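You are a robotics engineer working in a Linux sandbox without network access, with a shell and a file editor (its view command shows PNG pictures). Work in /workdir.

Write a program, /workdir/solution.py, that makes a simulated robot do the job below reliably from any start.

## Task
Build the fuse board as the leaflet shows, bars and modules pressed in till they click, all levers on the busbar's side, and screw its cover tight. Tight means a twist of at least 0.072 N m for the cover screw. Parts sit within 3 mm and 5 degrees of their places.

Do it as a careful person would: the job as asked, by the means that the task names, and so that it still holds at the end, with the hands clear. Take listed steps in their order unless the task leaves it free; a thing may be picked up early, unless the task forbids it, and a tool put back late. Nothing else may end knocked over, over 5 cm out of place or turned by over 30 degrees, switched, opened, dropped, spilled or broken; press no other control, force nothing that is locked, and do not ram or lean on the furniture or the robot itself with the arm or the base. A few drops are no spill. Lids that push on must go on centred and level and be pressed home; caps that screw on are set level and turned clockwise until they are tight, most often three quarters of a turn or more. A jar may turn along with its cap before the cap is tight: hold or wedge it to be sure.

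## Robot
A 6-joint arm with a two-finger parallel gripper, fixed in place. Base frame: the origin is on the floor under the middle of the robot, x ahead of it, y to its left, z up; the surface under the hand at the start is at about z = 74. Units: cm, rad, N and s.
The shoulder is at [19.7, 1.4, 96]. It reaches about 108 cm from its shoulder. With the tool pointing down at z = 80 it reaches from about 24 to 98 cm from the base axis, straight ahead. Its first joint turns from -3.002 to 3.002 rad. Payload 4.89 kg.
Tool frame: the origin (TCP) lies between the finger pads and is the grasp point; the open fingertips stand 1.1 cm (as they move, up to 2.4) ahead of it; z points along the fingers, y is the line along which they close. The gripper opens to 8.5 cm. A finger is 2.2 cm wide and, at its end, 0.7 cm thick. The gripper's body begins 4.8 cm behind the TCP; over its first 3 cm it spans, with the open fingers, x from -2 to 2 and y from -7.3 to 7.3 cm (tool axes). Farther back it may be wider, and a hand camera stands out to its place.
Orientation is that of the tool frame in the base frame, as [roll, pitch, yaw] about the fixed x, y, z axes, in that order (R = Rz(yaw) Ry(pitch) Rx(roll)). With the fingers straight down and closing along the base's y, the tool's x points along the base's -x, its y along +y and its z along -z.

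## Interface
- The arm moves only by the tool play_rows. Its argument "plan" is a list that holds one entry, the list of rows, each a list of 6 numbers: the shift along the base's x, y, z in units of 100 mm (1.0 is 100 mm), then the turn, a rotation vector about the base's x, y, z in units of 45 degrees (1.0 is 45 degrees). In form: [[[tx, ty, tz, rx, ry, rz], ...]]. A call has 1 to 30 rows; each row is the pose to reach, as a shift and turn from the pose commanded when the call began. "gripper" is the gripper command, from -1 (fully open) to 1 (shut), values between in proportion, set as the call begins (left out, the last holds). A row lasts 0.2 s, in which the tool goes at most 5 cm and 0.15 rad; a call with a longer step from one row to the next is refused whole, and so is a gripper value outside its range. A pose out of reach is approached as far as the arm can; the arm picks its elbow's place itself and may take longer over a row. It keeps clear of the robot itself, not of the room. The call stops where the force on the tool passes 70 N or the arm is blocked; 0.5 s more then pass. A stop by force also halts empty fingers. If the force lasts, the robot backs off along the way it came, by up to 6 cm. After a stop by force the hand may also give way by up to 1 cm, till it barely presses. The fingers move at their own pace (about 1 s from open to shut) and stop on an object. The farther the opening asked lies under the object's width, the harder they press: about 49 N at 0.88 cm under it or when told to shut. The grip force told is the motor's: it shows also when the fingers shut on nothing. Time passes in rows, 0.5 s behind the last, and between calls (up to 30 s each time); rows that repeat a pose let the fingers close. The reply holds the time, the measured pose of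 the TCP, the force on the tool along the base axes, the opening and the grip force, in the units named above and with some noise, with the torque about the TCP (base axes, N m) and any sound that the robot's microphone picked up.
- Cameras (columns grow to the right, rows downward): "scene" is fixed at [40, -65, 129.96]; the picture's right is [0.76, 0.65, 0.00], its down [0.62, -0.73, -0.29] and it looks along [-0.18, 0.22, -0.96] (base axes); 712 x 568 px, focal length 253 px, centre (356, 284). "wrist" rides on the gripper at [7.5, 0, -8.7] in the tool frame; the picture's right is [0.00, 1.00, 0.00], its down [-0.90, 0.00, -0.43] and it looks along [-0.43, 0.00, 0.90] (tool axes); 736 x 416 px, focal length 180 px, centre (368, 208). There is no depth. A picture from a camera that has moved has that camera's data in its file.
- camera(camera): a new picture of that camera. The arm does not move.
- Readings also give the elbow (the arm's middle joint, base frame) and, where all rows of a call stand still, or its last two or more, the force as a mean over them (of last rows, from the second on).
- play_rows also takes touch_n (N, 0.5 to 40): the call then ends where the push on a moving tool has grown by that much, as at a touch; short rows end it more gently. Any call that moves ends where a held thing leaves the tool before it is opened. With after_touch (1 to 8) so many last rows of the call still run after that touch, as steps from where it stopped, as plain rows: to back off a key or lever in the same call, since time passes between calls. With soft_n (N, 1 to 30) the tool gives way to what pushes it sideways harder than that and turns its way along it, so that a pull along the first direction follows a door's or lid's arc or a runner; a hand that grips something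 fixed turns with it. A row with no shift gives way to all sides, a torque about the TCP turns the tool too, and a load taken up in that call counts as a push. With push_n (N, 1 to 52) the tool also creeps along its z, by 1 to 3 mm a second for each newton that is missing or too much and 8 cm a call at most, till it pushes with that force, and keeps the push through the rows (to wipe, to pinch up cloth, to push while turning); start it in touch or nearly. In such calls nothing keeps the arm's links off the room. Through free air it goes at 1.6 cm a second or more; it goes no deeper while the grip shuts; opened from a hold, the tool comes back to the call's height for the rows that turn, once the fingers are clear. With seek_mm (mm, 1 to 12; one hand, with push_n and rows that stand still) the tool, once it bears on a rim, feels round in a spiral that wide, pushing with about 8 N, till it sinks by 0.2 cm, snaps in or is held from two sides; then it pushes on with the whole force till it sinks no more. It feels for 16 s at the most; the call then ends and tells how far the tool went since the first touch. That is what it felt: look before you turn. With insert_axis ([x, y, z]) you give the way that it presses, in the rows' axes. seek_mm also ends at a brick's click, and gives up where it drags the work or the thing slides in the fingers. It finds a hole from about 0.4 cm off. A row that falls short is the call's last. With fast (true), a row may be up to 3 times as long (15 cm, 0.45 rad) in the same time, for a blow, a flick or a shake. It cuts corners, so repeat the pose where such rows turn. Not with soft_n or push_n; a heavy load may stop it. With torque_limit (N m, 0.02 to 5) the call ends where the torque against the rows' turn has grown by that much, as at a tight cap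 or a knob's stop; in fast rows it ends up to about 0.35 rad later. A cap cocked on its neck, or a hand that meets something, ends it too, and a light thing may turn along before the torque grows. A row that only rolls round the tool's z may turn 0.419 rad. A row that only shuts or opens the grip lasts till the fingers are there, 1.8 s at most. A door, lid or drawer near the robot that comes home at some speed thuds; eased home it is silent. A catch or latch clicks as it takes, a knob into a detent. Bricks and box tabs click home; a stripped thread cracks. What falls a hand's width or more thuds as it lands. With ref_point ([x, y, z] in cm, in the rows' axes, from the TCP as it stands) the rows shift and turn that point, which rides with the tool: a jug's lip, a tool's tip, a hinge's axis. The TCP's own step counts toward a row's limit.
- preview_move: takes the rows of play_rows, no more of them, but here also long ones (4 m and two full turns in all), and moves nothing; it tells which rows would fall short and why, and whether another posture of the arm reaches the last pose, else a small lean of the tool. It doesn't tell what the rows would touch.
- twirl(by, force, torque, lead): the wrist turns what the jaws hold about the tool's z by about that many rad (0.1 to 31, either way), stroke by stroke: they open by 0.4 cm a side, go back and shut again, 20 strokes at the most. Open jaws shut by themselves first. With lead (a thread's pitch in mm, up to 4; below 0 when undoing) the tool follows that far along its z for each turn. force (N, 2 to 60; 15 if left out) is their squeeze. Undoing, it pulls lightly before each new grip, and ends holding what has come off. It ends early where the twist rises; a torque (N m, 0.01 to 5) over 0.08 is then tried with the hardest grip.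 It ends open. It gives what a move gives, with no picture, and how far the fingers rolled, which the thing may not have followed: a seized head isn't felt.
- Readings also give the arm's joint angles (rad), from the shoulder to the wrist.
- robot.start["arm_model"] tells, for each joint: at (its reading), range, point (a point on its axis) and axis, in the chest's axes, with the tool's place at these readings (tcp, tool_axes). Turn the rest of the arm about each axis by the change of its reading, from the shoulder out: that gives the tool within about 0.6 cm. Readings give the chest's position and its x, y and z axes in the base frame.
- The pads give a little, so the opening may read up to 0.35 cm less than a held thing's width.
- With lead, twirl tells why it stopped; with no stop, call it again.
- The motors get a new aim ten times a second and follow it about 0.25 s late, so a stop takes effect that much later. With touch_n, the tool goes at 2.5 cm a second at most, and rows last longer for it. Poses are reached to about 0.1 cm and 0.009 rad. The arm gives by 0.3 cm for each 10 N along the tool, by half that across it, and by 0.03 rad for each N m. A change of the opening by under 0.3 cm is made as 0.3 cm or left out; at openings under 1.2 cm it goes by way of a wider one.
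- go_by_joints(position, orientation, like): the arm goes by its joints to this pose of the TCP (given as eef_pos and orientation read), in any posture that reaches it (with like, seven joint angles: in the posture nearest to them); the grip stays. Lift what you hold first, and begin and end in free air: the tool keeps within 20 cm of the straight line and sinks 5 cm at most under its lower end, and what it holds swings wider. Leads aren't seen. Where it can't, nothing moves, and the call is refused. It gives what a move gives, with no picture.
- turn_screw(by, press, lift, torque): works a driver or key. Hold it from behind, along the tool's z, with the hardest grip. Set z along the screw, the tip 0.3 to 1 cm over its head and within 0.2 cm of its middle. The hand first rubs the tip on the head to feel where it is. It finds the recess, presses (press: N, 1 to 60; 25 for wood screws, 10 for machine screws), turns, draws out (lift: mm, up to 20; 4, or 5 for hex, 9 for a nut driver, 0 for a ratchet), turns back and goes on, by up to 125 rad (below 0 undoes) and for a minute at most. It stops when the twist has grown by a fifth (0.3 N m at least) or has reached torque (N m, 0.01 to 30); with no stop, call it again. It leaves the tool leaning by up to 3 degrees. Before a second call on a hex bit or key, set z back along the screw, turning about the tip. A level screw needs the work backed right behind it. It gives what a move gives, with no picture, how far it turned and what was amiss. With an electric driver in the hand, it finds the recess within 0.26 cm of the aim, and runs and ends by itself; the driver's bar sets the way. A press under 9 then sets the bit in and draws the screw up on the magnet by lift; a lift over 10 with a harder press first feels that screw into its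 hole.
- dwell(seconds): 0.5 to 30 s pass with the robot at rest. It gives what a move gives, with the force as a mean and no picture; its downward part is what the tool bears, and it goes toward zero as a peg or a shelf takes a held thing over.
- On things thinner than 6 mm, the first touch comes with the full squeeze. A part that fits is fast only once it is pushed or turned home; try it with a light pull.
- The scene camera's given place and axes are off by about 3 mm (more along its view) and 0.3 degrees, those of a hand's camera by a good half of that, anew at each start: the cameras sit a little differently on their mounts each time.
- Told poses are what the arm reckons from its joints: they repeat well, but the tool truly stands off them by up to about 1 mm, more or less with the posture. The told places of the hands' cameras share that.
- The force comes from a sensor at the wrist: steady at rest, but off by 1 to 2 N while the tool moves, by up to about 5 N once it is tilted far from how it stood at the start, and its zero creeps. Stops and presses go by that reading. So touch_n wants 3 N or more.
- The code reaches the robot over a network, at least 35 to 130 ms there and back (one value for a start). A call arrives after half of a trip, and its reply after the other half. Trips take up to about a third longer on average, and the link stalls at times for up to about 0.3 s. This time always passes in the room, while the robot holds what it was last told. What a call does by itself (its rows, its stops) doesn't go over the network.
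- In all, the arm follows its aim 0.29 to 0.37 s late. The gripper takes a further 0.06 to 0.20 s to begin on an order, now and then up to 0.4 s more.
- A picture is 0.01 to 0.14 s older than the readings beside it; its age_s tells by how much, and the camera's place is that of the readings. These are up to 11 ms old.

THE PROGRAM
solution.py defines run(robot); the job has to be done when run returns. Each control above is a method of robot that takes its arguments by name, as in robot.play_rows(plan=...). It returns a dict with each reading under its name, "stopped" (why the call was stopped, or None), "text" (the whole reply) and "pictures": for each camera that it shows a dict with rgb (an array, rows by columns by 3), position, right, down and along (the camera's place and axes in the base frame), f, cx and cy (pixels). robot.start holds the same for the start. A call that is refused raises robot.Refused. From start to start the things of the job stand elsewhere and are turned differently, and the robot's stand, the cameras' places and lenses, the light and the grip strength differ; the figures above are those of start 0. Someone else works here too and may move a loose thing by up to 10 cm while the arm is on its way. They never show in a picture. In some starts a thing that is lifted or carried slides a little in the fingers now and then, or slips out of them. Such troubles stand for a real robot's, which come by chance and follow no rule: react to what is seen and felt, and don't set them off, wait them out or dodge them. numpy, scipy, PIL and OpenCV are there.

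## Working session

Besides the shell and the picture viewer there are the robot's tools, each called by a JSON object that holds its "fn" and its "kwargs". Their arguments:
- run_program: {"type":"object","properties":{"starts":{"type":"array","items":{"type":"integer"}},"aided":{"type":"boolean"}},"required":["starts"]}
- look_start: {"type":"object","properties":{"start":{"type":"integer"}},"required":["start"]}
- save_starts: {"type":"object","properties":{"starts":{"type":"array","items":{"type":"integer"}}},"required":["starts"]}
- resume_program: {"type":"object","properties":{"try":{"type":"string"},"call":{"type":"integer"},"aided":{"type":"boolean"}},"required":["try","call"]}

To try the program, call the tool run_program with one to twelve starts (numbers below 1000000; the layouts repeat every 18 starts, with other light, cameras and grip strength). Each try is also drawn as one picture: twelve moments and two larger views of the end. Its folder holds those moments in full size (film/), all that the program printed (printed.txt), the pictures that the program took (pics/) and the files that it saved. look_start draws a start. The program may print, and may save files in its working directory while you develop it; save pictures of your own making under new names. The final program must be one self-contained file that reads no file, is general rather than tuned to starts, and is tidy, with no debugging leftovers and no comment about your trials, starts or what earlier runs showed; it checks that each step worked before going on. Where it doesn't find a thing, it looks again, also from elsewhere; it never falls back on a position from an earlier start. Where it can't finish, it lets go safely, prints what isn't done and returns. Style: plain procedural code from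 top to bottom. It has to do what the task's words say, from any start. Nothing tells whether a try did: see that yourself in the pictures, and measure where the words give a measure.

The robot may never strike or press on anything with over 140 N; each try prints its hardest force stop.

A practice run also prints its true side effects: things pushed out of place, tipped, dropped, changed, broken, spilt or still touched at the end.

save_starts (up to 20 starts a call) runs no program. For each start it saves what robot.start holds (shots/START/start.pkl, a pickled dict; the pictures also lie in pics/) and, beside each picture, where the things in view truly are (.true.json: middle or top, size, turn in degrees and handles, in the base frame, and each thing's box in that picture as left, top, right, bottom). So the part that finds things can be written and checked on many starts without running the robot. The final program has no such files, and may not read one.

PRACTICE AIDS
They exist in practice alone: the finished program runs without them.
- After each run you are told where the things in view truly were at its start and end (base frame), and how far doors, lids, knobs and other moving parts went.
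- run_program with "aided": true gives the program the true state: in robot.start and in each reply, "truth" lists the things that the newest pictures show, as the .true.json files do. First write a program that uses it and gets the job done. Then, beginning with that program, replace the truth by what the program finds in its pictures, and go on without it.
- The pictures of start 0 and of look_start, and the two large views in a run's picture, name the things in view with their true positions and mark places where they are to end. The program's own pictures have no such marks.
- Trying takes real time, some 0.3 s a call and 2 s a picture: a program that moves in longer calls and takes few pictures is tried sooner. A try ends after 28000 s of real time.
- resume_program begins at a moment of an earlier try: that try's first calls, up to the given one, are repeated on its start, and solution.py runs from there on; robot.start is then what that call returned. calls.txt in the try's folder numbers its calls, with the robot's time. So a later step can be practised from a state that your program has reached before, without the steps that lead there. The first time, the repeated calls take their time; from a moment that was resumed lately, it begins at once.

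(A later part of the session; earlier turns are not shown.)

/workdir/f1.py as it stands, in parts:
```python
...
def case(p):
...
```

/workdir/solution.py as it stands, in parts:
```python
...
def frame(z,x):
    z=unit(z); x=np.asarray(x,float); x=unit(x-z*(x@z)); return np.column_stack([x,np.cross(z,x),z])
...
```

View /workdir/v/o.png

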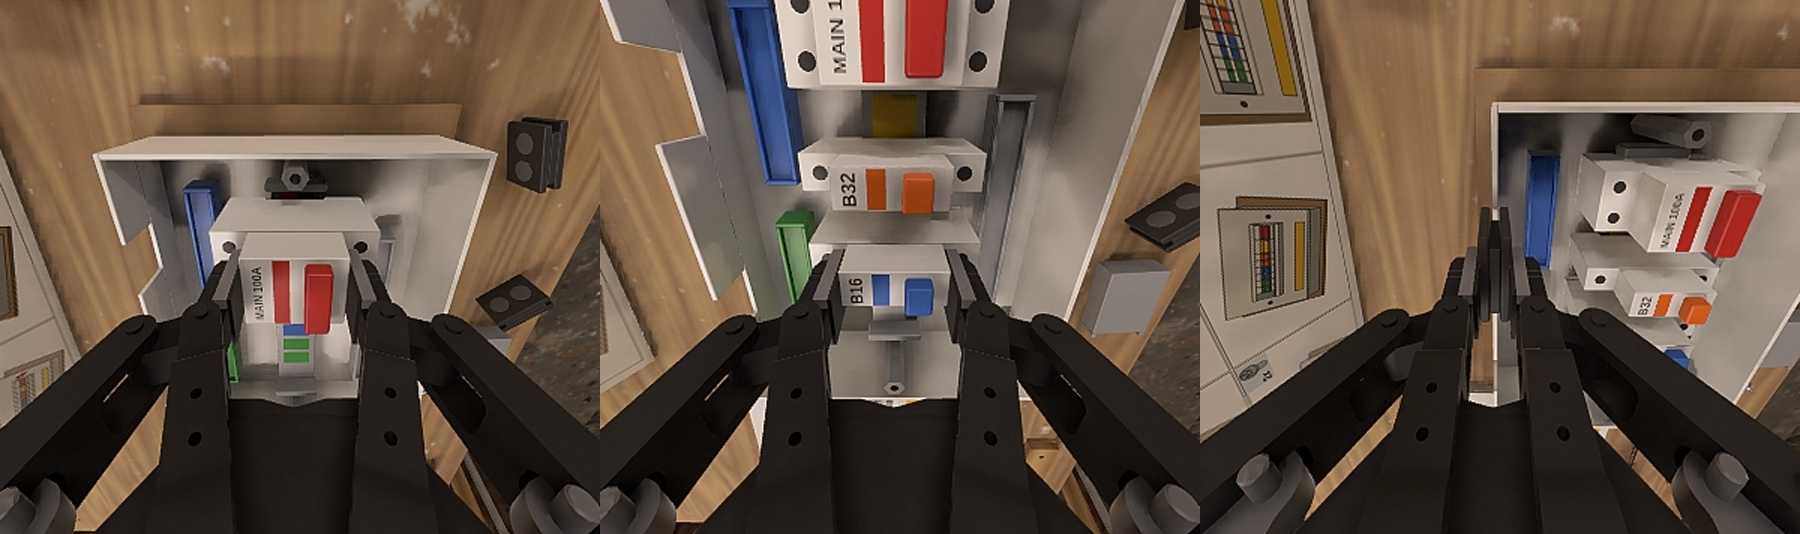

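```bash
cd /workdir
mkdir -p src; cat > src/a_head.py <<'EOF'
"""Builds the fuse board. Lengths are in cm; poses are 4 x 4 matrices in the base frame."""
from types import SimpleNamespace

import cv2
import numpy as np
from scipy.spatial.transform import Rotation

UP = np.array([0.0, 0.0, 1.0])
AXES = np.eye(3)

arm = SimpleNamespace()
world = SimpleNamespace()


class Trouble(Exception):
    """A step did not work out."""


# ---------------------------------------------------------------- geometry

def pose(turn=AXES, place=(0, 0, 0)):
    T = np.eye(4)
    T[:3, :3], T[:3, 3] = turn, place
    return T


def shift(x=0.0, y=0.0, z=0.0):
    return pose(place=(x, y, z))


def spin(axis, degrees):
    c, s = np.cos(np.radians(degrees)), np.sin(np.radians(degrees))
    i, j = (axis + 1) % 3, (axis + 2) % 3
    T = np.eye(4)
    T[i, i], T[i, j], T[j, i], T[j, j] = c, -s, s, c
    return T


def inverse(T):
    return pose(T[:3, :3].T, -T[:3, :3].T @ T[:3, 3])


def apply(T, points):
    return np.asarray(points, float) @ T[:3, :3].T + T[:3, 3]


def unit(v):
    return np.asarray(v, float) / np.linalg.norm(v)


def rotation_vector(R):
    return Rotation.from_matrix(R).as_rotvec()


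def rotation_matrix(v):
    return Rotation.from_rotvec(v).as_matrix()


def degrees_between(A, B):
    return np.degrees(np.linalg.norm(rotation_vector(A[:3, :3] @ B[:3, :3].T)))


def heading(v):
    return np.degrees(np.arctan2(v[1], v[0]))


def solids(bounds, T=np.eye(4)):
    """Boxes given by their two corners, as rows of centre, half size and axes, placed at T."""
    bounds = np.asarray(bounds, float).reshape(-1, 2, 3)
    axes = np.tile(T[:3, :3].ravel(), (len(bounds), 1))
    return np.hstack([apply(T, bounds.mean(1)), abs(bounds[:, 1] - bounds[:, 0]) / 2, axes])


def moved(T, boxes):
    axes = T[:3, :3] @ boxes[:, 6:].reshape(-1, 3, 3)
    return np.hstack([apply(T, boxes[:, :3]), boxes[:, 3:6], axes.reshape(-1, 9)])


def extent(boxes):
    """Half size of each box along the base axes."""
    return (abs(boxes[:, 6:].reshape(-1, 3, 3)) * boxes[:, None, 3:6]).sum(2)


def lowest(boxes):
    return (boxes[:, 2] - extent(boxes)[:, 2]).min()


def gap(A, B, most=3.0):
    """The least distance between two sets of boxes, by separating axes; below 0 where they overlap."""
    if not len(A) or not len(B):
        return most
    apart = abs(A[:, None, :3] - B[None, :, :3]) - extent(A)[:, None] - extent(B)[None]
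    i, j = np.nonzero(apart.max(2) < most)
    if not len(i):
        return most
    a, b = A[i, 6:].reshape(-1, 3, 3), B[j, 6:].reshape(-1, 3, 3)
    ea, eb = a.transpose(0, 2, 1), b.transpose(0, 2, 1)
    axes = np.concatenate([ea, eb, np.cross(ea[:, :, None], eb[:, None]).reshape(-1, 9, 3)], 1)
    length = np.linalg.norm(axes, axis=2)
    room = abs(axes @ (A[i, :3] - B[j, :3])[:, :, None]) - abs(axes @ a) @ A[i, 3:6, None] - abs(axes @ b) @ B[j, 3:6, None]
    room = np.where(length > 0.05, room[:, :, 0] / np.maximum(length, 0.05), -np.inf)
    return min(most, room.max(1).min())


def blocked(points, eye, boxes, skin=0.0):
    """Which points are hidden from the eye by the boxes, each grown by skin."""
    boxes = boxes[boxes[:, 3:6].min(1) + skin > 0.005]
    hidden = np.zeros(len(points), bool)
    for box in boxes:
        R, half = box[6:].reshape(3, 3), box[3:6] + skin
        start, way = (points - box[:3]) @ R, (eye - points) @ R
        way[abs(way) < 1e-9] = 1e-9
        near, far = (-half - start) / way, (half - start) / way
        enter, leave = np.minimum(near, far).max(1), np.maximum(near, far).min(1)
        hidden |= (enter < leave) & (leave > 0) & (enter < 1)
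    return hidden

EOF
cat > src/b_arm.py <<'EOF'

# ---------------------------------------------------------------- the arm and its hand

UPPER_ARM, FOREARM, WRIST_SIDE, WRIST_OUT, TOOL_LENGTH = 42.5, 39.2, 13.4, 10.0, 24.2
JOINT_LOW = np.array([-2.9, -1.6, 0.22, -1.1, 0.22, -2.98])
JOINT_HIGH = np.array([2.9, 1.9, 2.75, 4.7, 2.9, 2.98])
FLIP = np.diag([-1.0, 1.0, -1.0])
FULL_OPENING = 8.52
PAD = 1.1
SPRING = 0.03
CAMERA = np.array([7.5, 0.0, -8.7])


def joints_for(T):
    """The six joint angles that put the tool at T, the elbow up; the arm is straight where T is too far."""
    wrist = T[:3, 3] - TOOL_LENGTH * T[:3, 2] - arm.base
    out = np.sqrt(max(wrist[0] ** 2 + wrist[1] ** 2 - WRIST_SIDE ** 2, 1.0))
    q1 = np.arctan2(wrist[1], wrist[0]) - np.arctan2(WRIST_SIDE, out)
    M = spin(2, -np.degrees(q1))[:3, :3] @ T[:3, :3] @ FLIP
    pitch, roll, q6 = np.arctan2(M[0, 2], M[2, 2]), -np.arcsin(np.clip(M[1, 2], -1, 1)), -np.arctan2(M[1, 0], M[1, 1])
    out, high = out - WRIST_OUT * np.cos(pitch), wrist[2] + WRIST_OUT * np.sin(pitch)
    q3 = np.arccos(np.clip((out ** 2 + high ** 2 - UPPER_ARM ** 2 - FOREARM ** 2) / (2 * UPPER_ARM * FOREARM), -1, 1))
    q2 = np.arctan2(out, high) - np.arctan2(FOREARM * np.sin(q3), UPPER_ARM + FOREARM * np.cos(q3))
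    return np.array([q1, q2, q3, q2 + q3 - pitch, np.pi / 2 - roll, q6])


def links_at(q):
    """Frames of the forearm's end, of the wrist's middle and of the tool at these joint angles."""
    d = np.degrees(q)
    forearm = (pose(place=arm.base) @ spin(2, d[0]) @ spin(1, d[1]) @ shift(z=UPPER_ARM)
               @ spin(1, d[2]) @ shift(z=FOREARM))
    wrist = forearm @ spin(1, -d[3]) @ shift(y=WRIST_SIDE)
    return forearm, wrist, wrist @ shift(x=WRIST_OUT) @ spin(0, 90 - d[4]) @ pose(FLIP) @ spin(2, d[5]) @ shift(z=TOOL_LENGTH)


def reachable(T):
    q = joints_for(T)
    return bool((q > JOINT_LOW).all() and (q < JOINT_HIGH).all())


def fingertip(opening):
    """How far the fingertips stand ahead of the TCP."""
    return np.sqrt(5.715 ** 2 - ((opening - 1.1) / 2) ** 2) - 3.255


def pads(opening):
    y, z = opening / 2, fingertip(opening)
    return solids([[(-PAD, s * y, z - 3.75), (PAD, s * (y + 0.7), z)] for s in (-1, 1)])


def hand(opening):
    """The gripper's outline in the tool frame."""
    y, z = opening / 2, fingertip(opening)
    bounds = [[(-2, -4.2, -10.3), (2, 4.2, -7)], [(-2, -2.5, -7), (2, 2.5, -4.8)],
              [(-5.7, -1.8, -13.2), (-3, 1.8, -8.4)], [(3, -0.8, -13.6), (7.5, 0.8, -11)]]
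    parts = [pads(opening), solids([(-1.75, -1.8, -3.4), (1.75, 1.8, -0.1)], pose(place=CAMERA) @ spin(1, -25.5))]
    parts += [solids([(-3.9, -1.6, -29), (3.9, 1.6, -10.2)], spin(2, a)) for a in (0, 45, 90, 135)]
    for s in (-1, 1):
        bounds += [[(-0.8, s * y, z - 3.9), (0.8, s * (y + 1.25), z - 0.6)]]
        knuckle, elbow = (y + 2.2, z - 5.0), (5.9 + 0.6 * min(opening / 4, 1), -7.0 - 0.31 * opening)
        for start, end, half_x, half in (((1.3, -7.8), (y + 0.75, z - 4.3), 2.0, 0.6), (knuckle, elbow, 1.3, 0.85),
                                         ((y + 0.8, z - 4.7), knuckle, 1.3, 0.7), ((3.1, -8.4), elbow, 1.0, 0.85)):
            way = np.subtract(end, start) * (s, 1)
            along = shift(0, s * start[0], start[1]) @ spin(0, heading(way))
            parts.append(solids([(-half_x, -half, -half), (half_x, np.linalg.norm(way) + half, half)], along))
    return np.vstack(parts + [solids(bounds)])


def arm_outline(T):
    forearm, wrist, _ = links_at(joints_for(T))
    return np.vstack([solids([(-4, -5.5, -FOREARM), (4, 7, 4)], forearm), solids([(-5.5, -7, -4), (14, 4, 4)], wrist)])


def tool_down(place, camera_heading):
    """The tool pointing straight down, with its camera on the side given in degrees."""
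    return pose(place=place) @ spin(2, camera_heading + 180) @ pose(FLIP)


def note(reply):
    arm.reply = reply
    arm.at = pose(Rotation.from_euler("xyz", reply["orientation"]).as_matrix(), reply["eef_pos"])
    arm.opening = reply["gripper_width"]
    arm.force = np.array(reply.get("mean force", reply["contact_force"]))
    arm.heard += " ".join(line for line in reply["text"].splitlines() if line.startswith("heard"))


def play(poses, **options):
    """Moves the tool through the poses, one to a row. Returns whether it got to the last one."""
    for first in range(0, len(poses), 30):
        part = poses[first:first + 30]
        rows = [np.r_[(T[:3, 3] - arm.aim[:3, 3]) / 10, rotation_vector(T[:3, :3] @ arm.aim[:3, :3].T) / (np.pi / 4)].tolist()
                for T in part]
        note(arm.robot.play_rows(plan=[rows], **options))
        if arm.reply["stopped"] or "out of reach" in arm.reply["text"]:
            arm.aim = arm.at
            return False
        arm.aim = part[-1]
    return True


def line(A, B, step=4.0):
    way, turn = B[:3, 3] - A[:3, 3], rotation_vector(B[:3, :3] @ A[:3, :3].T)
    count = max(1, int(np.ceil(max(np.linalg.norm(way) / step, np.linalg.norm(turn) / 0.12))))
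    return [pose(rotation_matrix(turn * k / count) @ A[:3, :3], A[:3, 3] + way * k / count) for k in range(1, count + 1)]


def glide(T, step=4.0):
    return play(line(arm.aim, T, step) + [T])


def settle(T):
    """Brings the tool to T in free air, and takes out what the arm falls short by."""
    for _ in range(3):
        arm.aim = arm.at
        if np.linalg.norm(arm.at[:3, 3] - T[:3, 3]) < 0.025 and degrees_between(arm.at, T) < 0.2:
            break
        glide(T, 1.0)
    arm.aim = arm.at


def feel(T, newtons=5.0, step=0.4):
    """Moves slowly to T. Returns whether the tool touched something on its way."""
    return not play(line(arm.aim, T, step), touch_n=newtons)


def set_opening(opening, rows=1):
    play([arm.aim] * rows, gripper=float(np.clip(1 - 2 * opening / FULL_OPENING, -1, 1)))


def push(newtons, rows=3, **options):
    """Pushes along the tool's z. The arm's aim then lies deeper than the tool, by the arm's give."""
    play([arm.aim] * rows, push_n=newtons, **options)
    along = arm.aim[:3, 2]
    arm.aim = arm.aim @ shift(z=(arm.at[:3, 3] - arm.aim[:3, 3]) @ along + SPRING * max(-arm.force @ along, 0))


def raised(T, height):
    return shift(z=height) @ T


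def route(A, B, load):
    """Poses from A up over everything, across by the joints, and down to B."""
    outline = np.vstack([hand(arm.opening), load])

    def clear(T):
        return raised(T, max(0.0, world.bench + world.headroom - lowest(moved(T, outline))))

    start, end = joints_for(clear(A)), joints_for(clear(B))
    count = int(np.ceil(abs(end - start).max() / 0.1))
    corners = [clear(A)] + [clear(links_at(start + (end - start) * k / count)[2]) for k in range(1, count)] + [clear(B), B]
    poses = []
    for corner in corners:
        poses += line(poses[-1] if poses else A, corner)
    return poses


def travel(T, load=np.zeros((0, 15))):
    """Takes the tool, and the load given in its frame, to T by way of free air."""
    if not play(route(arm.aim, T, load) + [T]):
        raise Trouble("the arm was stopped on its way")
    arm.aim = arm.at

EOF
cat > build.sh <<'EOF'
#!/bin/bash
# usage: build.sh [extra files]
cd /workdir; cat src/*.py "$@" > solution.py
EOF
chmod +x build.sh
cat > exp/dbg.py <<'EOF'

import pickle
def brief(tag=''):
    r=arm.reply
    extra=[l for l in r['text'].split('\n') if not l.startswith(('chest','elbow','joint','t:','eef','orient','contact','torque','gripper_w','grip_f','mean','stops so'))]
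    print(tag,r['eef_pos'],'F',r.get('mean force',r['contact_force']),'T',r['torque'],'w',r['gripper_width'],r['grip_force'],[e[:getattr(arm,'cut',60)] for e in extra])
def snap(name,cam='wrist'):
    r=arm.robot.camera(camera=cam)
    d=dict(r['pictures'][cam]); d['eef_pos']=arm.reply['eef_pos']; d['orientation']=arm.reply['orientation']; d['truth']=r.get('truth'); d['opening']=arm.opening
    pickle.dump(d,open(f'snap_{name}.pkl','wb')); return d
def truth(name,cam='scene'):
    r=arm.robot.camera(camera=cam)
    for t in r.get('truth',[]):
        if name in t['name']: print('   TRUTH',t['name'],t['centre'],'case',apply(inverse(CASE4),t['centre']).round(2),t['yaw'],t['tilt'])
CASE4=shift(65.39,-38.32,74)@spin(2,-134.04)
def begin0(robot):
    arm.robot=robot; arm.heard=''; arm.base=np.array([6,0,96.]); note(robot.start); arm.aim=arm.at; world.bench=74.0; world.headroom=12.0
def grasp0(axis,width,G,back,limits,side):
    "tool pose in the part frame"
    back=unit(back); y=AXES[axis]*side; z=-back; x=np.cross(y,z)
    t=np.array(G,float)-0.9*back
    for n,d in limits:
        n=np.array(n,float); t=t+n*max(0,d+PAD*abs(x@n)-t@n)
    return pose(np.column_stack([x,y,z]),t-z*fingertip(width))
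EOF
cat > exp/e5.py <<'EOF'
def pick0(T,w,wo):
    set_opening(wo); travel(raised(T,3)); settle(raised(T,3)); print('  touched',feel(T)); set_opening(0,2); brief('grip')
def put0(T,wo):
    travel(raised(T,10)); glide(raised(T,1)); settle(raised(T,1)); feel(raised(T,-.3),4,0.1); brief('put'); print('  dz',arm.at[2,3]-T[2,3]); set_opening(wo); glide(raised(arm.aim,8),2)
def camlow(P,f):
    return min((f(s) for s in (1,-1)),key=lambda g:(P@g)[2,0])
def best(P,g):
    c=[P@spin(2,0) for _ in [0]]
    out=[]
    for a in range(0,360,15):
        Q=pose(place=P[:3,3])@spin(2,a)@pose(P[:3,:3]); T=Q@g
        if reachable(T): q=joints_for(T); out.append((abs(q[4]-1.57)+0.3*abs(q[5])+ (T[:3,2]@[0.6,-0.8,0]<0)*2,a,Q))
    return min(out,key=lambda o:o[0])[2]
def seat(P,g,wo,name):
    T=P@g; travel(raised(T,8)); glide(raised(T,1.6)); settle(raised(T,1.6)); snap(name); feel(raised(T,-1.5),4,0.1); brief('touch'); print('  dz',arm.at[2,3]-T[2,3])
    for n in (10,20,30,40):
        arm.heard=''; push(n); brief(f'push{n}')
        if arm.heard: break
    print('  dz',arm.at[2,3]-T[2,3]); glide(arm.at); set_opening(wo); glide(raised(arm.aim,8)); truth(name)
def run(robot):
    begin0(robot)
    c,s=np.cos(np.radians(30)),np.sin(np.radians(30))
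    # earth bar by its ends
    P=shift(19.823,-63.137,74.6)@spin(2,4.87)@spin(0,90)
    g=camlow(P,lambda k:grasp0(0,8.0,(0,0,.75),(0,c,s),[((0,1,0),-.48),((0,0,1),.12)],k))
    print(joints_for(P@g)); pick0(P@g,8,8.6); glide(raised(arm.aim,5)); snap('earthhand')
    Q=best(shift(24,-57,74),g); print(joints_for(Q@g)); put0(Q@g,8.6); truth('earth bar')
    g=grasp0(1,0.9,(0,0,1.6),(0,0,1),[((0,0,1),1.6)],-1)
    if not reachable(Q@g): g=g@spin(2,180)
    pick0(Q@g,.9,2.5)
    S=CASE4@shift(-5.6,6.6,2.7)
    seat(S,g,2.2,'earth bar')
    # busbar on end
    P=shift(34.27,-49.966,74.6)@spin(2,-158.85)@spin(0,90)
    g=camlow(P,lambda k:grasp0(2,2.6,(0.9,0,1.3),(s,c,0),[((0,1,0),-.48)],k))
    print(joints_for(P@g)); pick0(P@g,2.6,4); glide(raised(arm.aim,5)); snap('bushand')
    Q=best(shift(39,-42,81.5)@spin(1,-90),g); print(joints_for(Q@g)); put0(Q@g,4); glide(raised(arm.aim,5)); truth('busbar'); snap('busend','scene')
    arm.robot.dwell(seconds=5); truth('busbar')
    gs=[grasp0(1,1.2,(0,0,.8),(s,0,c),[((0,0,1),.2)],k) for k in (1,-1)]
    g=max(gs,key=lambda g:(Q@g)[2,0]); print(reachable(Q@g),joints_for(Q@g))
    world.headroom=17; pick0(Q@g,1.2,3); glide(raised(arm.aim,8)); snap('bushand2')
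    U=shift(39,-42,74)@spin(2,46); 
    if not reachable(U@g): U=U@spin(2,180)
    put0(U@g,3); truth('busbar'); world.headroom=12
    g=grasp0(1,0.6,(0,0,1.7),(0,0,1),[((0,0,1),1.7)],-1)
    pick0(U@g,.9,2.5)
    seat(CASE4@shift(-1.8,-6.6,2.7),g,2.2,'busbar')
EOF
./build.sh exp/dbg.py exp/e5.py; python3 - <<'EOF'
exec(open('/workdir/solution.py').read())
arm.base=np.array([6,0,96.])
for p,o,q in (([24.64,-51.23,99.78],[3.14,0,3.142],[-1.47,0.148,1.789,1.936,1.571,-1.47]),([70.18,-10.17,80.89],[-3.14,-0.442,2.354],[-0.422,0.764,1.337,1.686,1.419,0.332])):
    T=pose(Rotation.from_euler('xyz',o).as_matrix(),p); print(joints_for(T).round(3),q,abs(links_at(joints_for(T))[2]-T).max())
EOF
```

```text
[-1.47   0.148  1.789  1.935  1.571 -1.471] [-1.47, 0.148, 1.789, 1.936, 1.571, -1.47] 1.4210854715202004e-14
[-0.423  0.765  1.336  1.685  1.419  0.332] [-0.422, 0.764, 1.337, 1.686, 1.419, 0.332] 1.4210854715202004e-14
```

{"fn": "run_program", "kwargs": {"starts": [4], "aided": true}}

```text
start 4: the program ran to its end; ended at 197 s after 103 calls; force stops 0; side effects: none; picture: runs/008_start4/film.png
truly, at the start (base frame, cm): fuse board case middle [65.3, -38.3, 77.7], turned -134.0 degrees; cable entry middle [45.1, -35.2, 75.7], turned -117.0 degrees; cable entry middle [52.2, -23.3, 75.7], turned 178.0 degrees; fuse board cover middle [91.8, -19.6, 75.3], turned -138.0 degrees; earth bar middle [19.9, -64.3, 74.6], turned 5.0 degrees; neutral bar middle [55.7, -77.4, 74.6], turned -55.0 degrees; busbar middle [33.8, -48.7, 74.6], turned -159.0 degrees; main switch middle [52.5, -53.6, 77.9], turned 52.0 degrees; earth leakage switch middle [58.4, -67.5, 75.8], turned -57.0 degrees; orange lever breaker middle [29.8, -67.5, 77.9],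 turned -132.0 degrees; orange lever breaker middle [48.0, -58.6, 77.9], turned -134.0 degrees; blue lever breaker middle [41.2, -58.2, 77.9], turned -132.0 degrees; blue lever breaker middle [36.8, -76.9, 77.9], turned -101.0 degrees; green lever breaker middle [45.3, -67.8, 77.9], turned -140.0 degrees; green lever breaker middle [34.3, -63.4, 77.9], turned -131.0 degrees; blanking module middle [58.2, -17.7, 74.9], turned -130.0 degrees
truly, at the end (base frame, cm): fuse board case middle [65.3, -38.3, 77.7], turned -134.0 degrees; cable entry middle [45.3, -35.0, 75.7], turned -116.0 degrees; cable entry middle [52.2, -23.3, 75.7], turned 178.0 degrees; fuse board cover middle [91.8, -19.6, 75.3], turned -138.0 degrees; earth bar middle [74.0, -38.8, 78.5], turned -134.0 degrees; neutral bar middle [55.7, -77.4, 74.6], turned -55.0 degrees; busbar middle [62.0, -32.5, 78.6], turned -134.0 degrees; main switch middle [52.5, -53.6, 77.9], turned 52.0 degrees; earth leakage switch middle [58.4, -67.5, 75.8], turned -57.0 degrees; orange lever breaker middle [29.8, -67.5, 77.9], turned -132.0 degrees; orange lever breaker middle [48.0, -58.6, 77.9], turned -134.0 degrees; blue lever breaker middle [41.2, -58.2, 77.9], turned -132.0 degrees; blue lever breaker middle [36.8, -76.9, 77.9], turned -101.0 degrees; green lever breaker middle [45.3, -67.8, 77.9], turned -140.0 degrees; green lever breaker middle [34.3, -63.4, 77.9], turned -131.0 degrees; blanking module middle [58.2, -17.7, 74.9], turned -130.0 degrees
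orce on the tool changed by as much ']
  dz 0.16678486479284516
   TRUTH earth bar [24.1, -56.9, 75.2] case [ 42.06 -16.77   1.2 ] 119.0 0
  touched False
grip [24.02, -56.98, 78.06] F [0.28, 0.45, 1.14] T [-0.14, 0.05, -0.01] w 0.88 44.8 []
touch [74.04, -38.91, 81.42] F [0.6, -0.3, 2.0] T [-0.03, 0.09, 0.01] w 0.88 44.6 ['stopped in row 14: the force on the tool changed by as much ']
  dz 0.660874957615988
push10 [74.04, -38.92, 81.4] F [-0.41, 0.79, 6.99] T [0.03, 0.14, 0.01] w 0.88 45.1 []
push20 [74.05, -38.93, 81.38] F [-2.87, 2.56, 17.2] T [0.14, 0.21, 0.09] w 0.88 44.6 []
push30 [73.99, -38.87, 81.3] F [-6.05, 4.72, 25.66] T [0.15, 0.28, 0.06] w 0.88 44.9 ['heard: snap']
  dz 0.5408749576159835
   TRUTH earth bar [74.0, -38.8, 78.5] case [-5.64  6.52  4.5 ] -134.0 0
[-1.54164171  0.55528255  1.99336186  2.35844238  1.07994117 -1.95855514]
  touched False
grip [32.23, -49.32, 76.81] F [0.32, 0.13, 1.29] T [-0.08, 0.18, 0.03] w 2.58 44.9 []
[-1.56656605  0.55419192  1.90269823  1.74680757  0.7199707   0.7185742 ]
put [37.75, -44.21, 83.15] F [1.9, 0.6, -0.1] T [0.0, 0.04, 0.06] w 2.58 45.0 ['stopped in row 14: the force on the tool changed by as much ']
  dz -0.005286834550034314
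   TRUTH busbar [39.6, -43.1, 81.5] case [ 21.36 -15.22   7.5 ] -60.0 90
   TRUTH busbar [39.6, -43.1, 81.5] case [ 21.36 -15.22   7.5 ] -60.0 90
True [-1.12344263  0.98276038  1.02367785  0.96050143  1.63681048 -0.03817803]
  touched False
grip [40.44, -44.5, 82.32] F [-0.48, 1.33, -0.28] T [-0.03, 0.04, 0.05] w 1.19 44.0 []
put [39.77, -41.52, 77.88] F [0.4, 0.6, 3.6] T [-0.27, 0.39, -0.11] w 1.19 45.0 ['stopped in row 4: the force on the tool changed by as much a']
  dz 0.999766929694772
   TRUTH busbar [39.1, -42.2, 77.0] case [ 21.06 -16.2    3.  ] 46.0 14
  touched False
grip [38.99, -41.94, 78.11] F [0.35, 0.57, 0.1] T [-0.14, 0.02, 0.02] w 1.19 44.9 []
touch [61.88, -32.46, 81.64] F [1.6, -0.5, 0.3] T [0.04, 0.22, 0.01] w 1.19 44.2 ['stopped in row 11: the force on the tool changed by as much ']
  dz 0.7854706848987973
push10 [61.9, -32.48, 81.25] F [0.43, -1.3, 4.09] T [0.12, -0.27, -0.09] w 1.19 44.6 []
push20 [61.84, -32.59, 80.58] F [-1.59, -3.3, 9.19] T [0.19, -0.29, -0.08] w 1.19 45.2 []
push30 [61.86, -32.56, 80.15] F [-3.25, -1.62, 17.91] T [0.21, -0.11, -0.05] w 1.19 45.3 []
push40 [61.86, -32.55, 80.14] F [-6.94, 1.98, 35.73] T [0.26, -0.03, -0.05] w 1.19 44.4 []
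  dz -0.7145293151012027
   TRUTH busbar [62.0, -32.5, 78.6] case [-1.83 -6.48  4.6 ] -134.0 0
```

```bash
cd /workdir; head -22 $(ls -d runs/*|tail -1)/printed.txt | cut -c1-200
```

```text
[-1.55007842  0.94246921  1.14118534  1.56095051  1.60291954  3.0859057 ]
  touched False
grip [19.8, -64.9, 75.94] F [-0.37, 0.03, 4.61] T [-0.01, -0.12, -0.11] w 7.99 43.4 []
[-1.78632151  0.87528997  1.48445456  1.49752649  0.87624099  0.5017337 ]
put [22.93, -57.61, 75.89] F [2.1, 1.7, 0.9] T [-0.2, 0.05, -0.02] w 7.99 43.7 ['stopped in row 12: the force on the tool changed by as much ']
  dz 0.16678486479284516
   TRUTH earth bar [24.1, -56.9, 75.2] case [ 42.06 -16.77   1.2 ] 119.0 0
  touched False
grip [24.02, -56.98, 78.06] F [0.28, 0.45, 1.14] T [-0.14, 0.05, -0.01] w 0.88 44.8 []
touch [74.04, -38.91, 81.42] F [0.6, -0.3, 2.0] T [-0.03, 0.09, 0.01] w 0.88 44.6 ['stopped in row 14: the force on the tool changed by as much ']
  dz 0.660874957615988
push10 [74.04, -38.92, 81.4] F [-0.41, 0.79, 6.99] T [0.03, 0.14, 0.01] w 0.88 45.1 []
push20 [74.05, -38.93, 81.38] F [-2.87, 2.56, 17.2] T [0.14, 0.21, 0.09] w 0.88 44.6 []
push30 [73.99, -38.87, 81.3] F [-6.05, 4.72, 25.66] T [0.15, 0.28, 0.06] w 0.88 44.9 ['heard: snap']
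  dz 0.5408749576159835
   TRUTH earth bar [74.0, -38.8, 78.5] case [-5.64  6.52  4.5 ] -134.0 0
[-1.54164171  0.55528255  1.99336186  2.35844238  1.07994117 -1.95855514]
  touched False
grip [32.23, -49.32, 76.81] F [0.32, 0.13, 1.29] T [-0.08, 0.18, 0.03] w 2.58 44.9 []
[-1.56656605  0.55419192  1.90269823  1.74680757  0.7199707   0.7185742 ]
put [37.75, -44.21, 83.15] F [1.9, 0.6, -0.1] T [0.0, 0.04, 0.06] w 2.58 45.0 ['stopped in row 14: the force on the tool changed by as much ']
  dz -0.005286834550034314
```

```bash
cd /workdir; ls -la . src exp runs
```

```text
.:
total 124
drwxr-xr-x  9 agent agent  4096 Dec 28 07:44 .
drwxr-xr-x 22 root  root   4096 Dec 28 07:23 ..
-rwxr-xr-x  1 agent agent    89 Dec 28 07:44 build.sh
drwxr-xr-x  2 agent agent  4096 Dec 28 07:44 exp
-rw-r--r--  1 agent agent  1670 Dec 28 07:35 f1.py
-rw-r--r--  1 agent agent  2616 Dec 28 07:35 f2.py
-rw-r--r--  1 agent agent  1349 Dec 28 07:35 f2m.py
-rw-r--r--  1 agent agent  1305 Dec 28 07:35 f3.py
-rw-r--r--  1 agent agent  1097 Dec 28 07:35 f4.py
-rw-r--r--  1 agent agent  4869 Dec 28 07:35 fitdev.py
-rw-r--r--  1 agent agent  1485 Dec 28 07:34 meas.py
drwxr-xr-x  2 agent agent  4096 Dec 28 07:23 pics
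drwxr-xr-x  9 agent agent  4096 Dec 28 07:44 runs
drwxr-xr-x 20 agent agent  4096 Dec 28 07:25 shots
-rw-r--r--  1 agent agent 14752 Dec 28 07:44 solution.py
drwxr-xr-x  2 agent agent  4096 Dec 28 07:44 src
drwxr-xr-x  3 agent agent  4096 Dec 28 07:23 start0
-rw-r--r--  1 agent agent 21948 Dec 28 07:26 starts.txt
drwxr-xr-x  2 agent agent  4096 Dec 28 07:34 v
-rw-r--r--  1 agent agent   543 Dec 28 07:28 view.py

exp:
total 36
drwxr-xr-x 2 agent agent 4096 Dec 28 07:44 .
drwxr-xr-x 9 agent agent 4096 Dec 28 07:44 ..
-rw-r--r-- 1 agent agent 1432 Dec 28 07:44 dbg.py
-rw-r--r-- 1 agent agent  992 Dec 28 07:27 e1.py
-rw-r--r-- 1 agent agent 1402 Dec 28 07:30 e2.py
-rw-r--r-- 1 agent agent  893 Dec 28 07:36 e3.py
-rw-r--r-- 1 agent agent 1374 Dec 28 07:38 e4.py
-rw-r--r-- 1 agent agent 2700 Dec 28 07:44 e5.py
-rw-r--r-- 1 agent agent 3784 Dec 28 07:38 lib0.py

runs:
total 36
drwxr-xr-x 9 agent agent 4096 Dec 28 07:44 .
drwxr-xr-x 9 agent agent 4096 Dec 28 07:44 ..
drwxr-xr-x 3 agent agent 4096 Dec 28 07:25 002_start1
drwxr-xr-x 4 agent agent 4096 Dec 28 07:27 003_start4
drwxr-xr-x 4 agent agent 4096 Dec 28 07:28 004_start4
drwxr-xr-x 4 agent agent 4096 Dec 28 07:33 005_start4
drwxr-xr-x 4 agent agent 4096 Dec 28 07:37 006_start4
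drwxr-xr-x 4 agent agent 4096 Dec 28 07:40 007_start4
drwxr-xr-x 4 agent agent 4096 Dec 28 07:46 008_start4

src:
total 20
drwxr-xr-x 2 agent agent 4096 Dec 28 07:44 .
drwxr-xr-x 9 agent agent 4096 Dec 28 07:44 ..
-rw-r--r-- 1 agent agent 3599 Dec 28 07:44 a_head.py
-rw-r--r-- 1 agent agent 7021 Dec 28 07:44 b_arm.py
```

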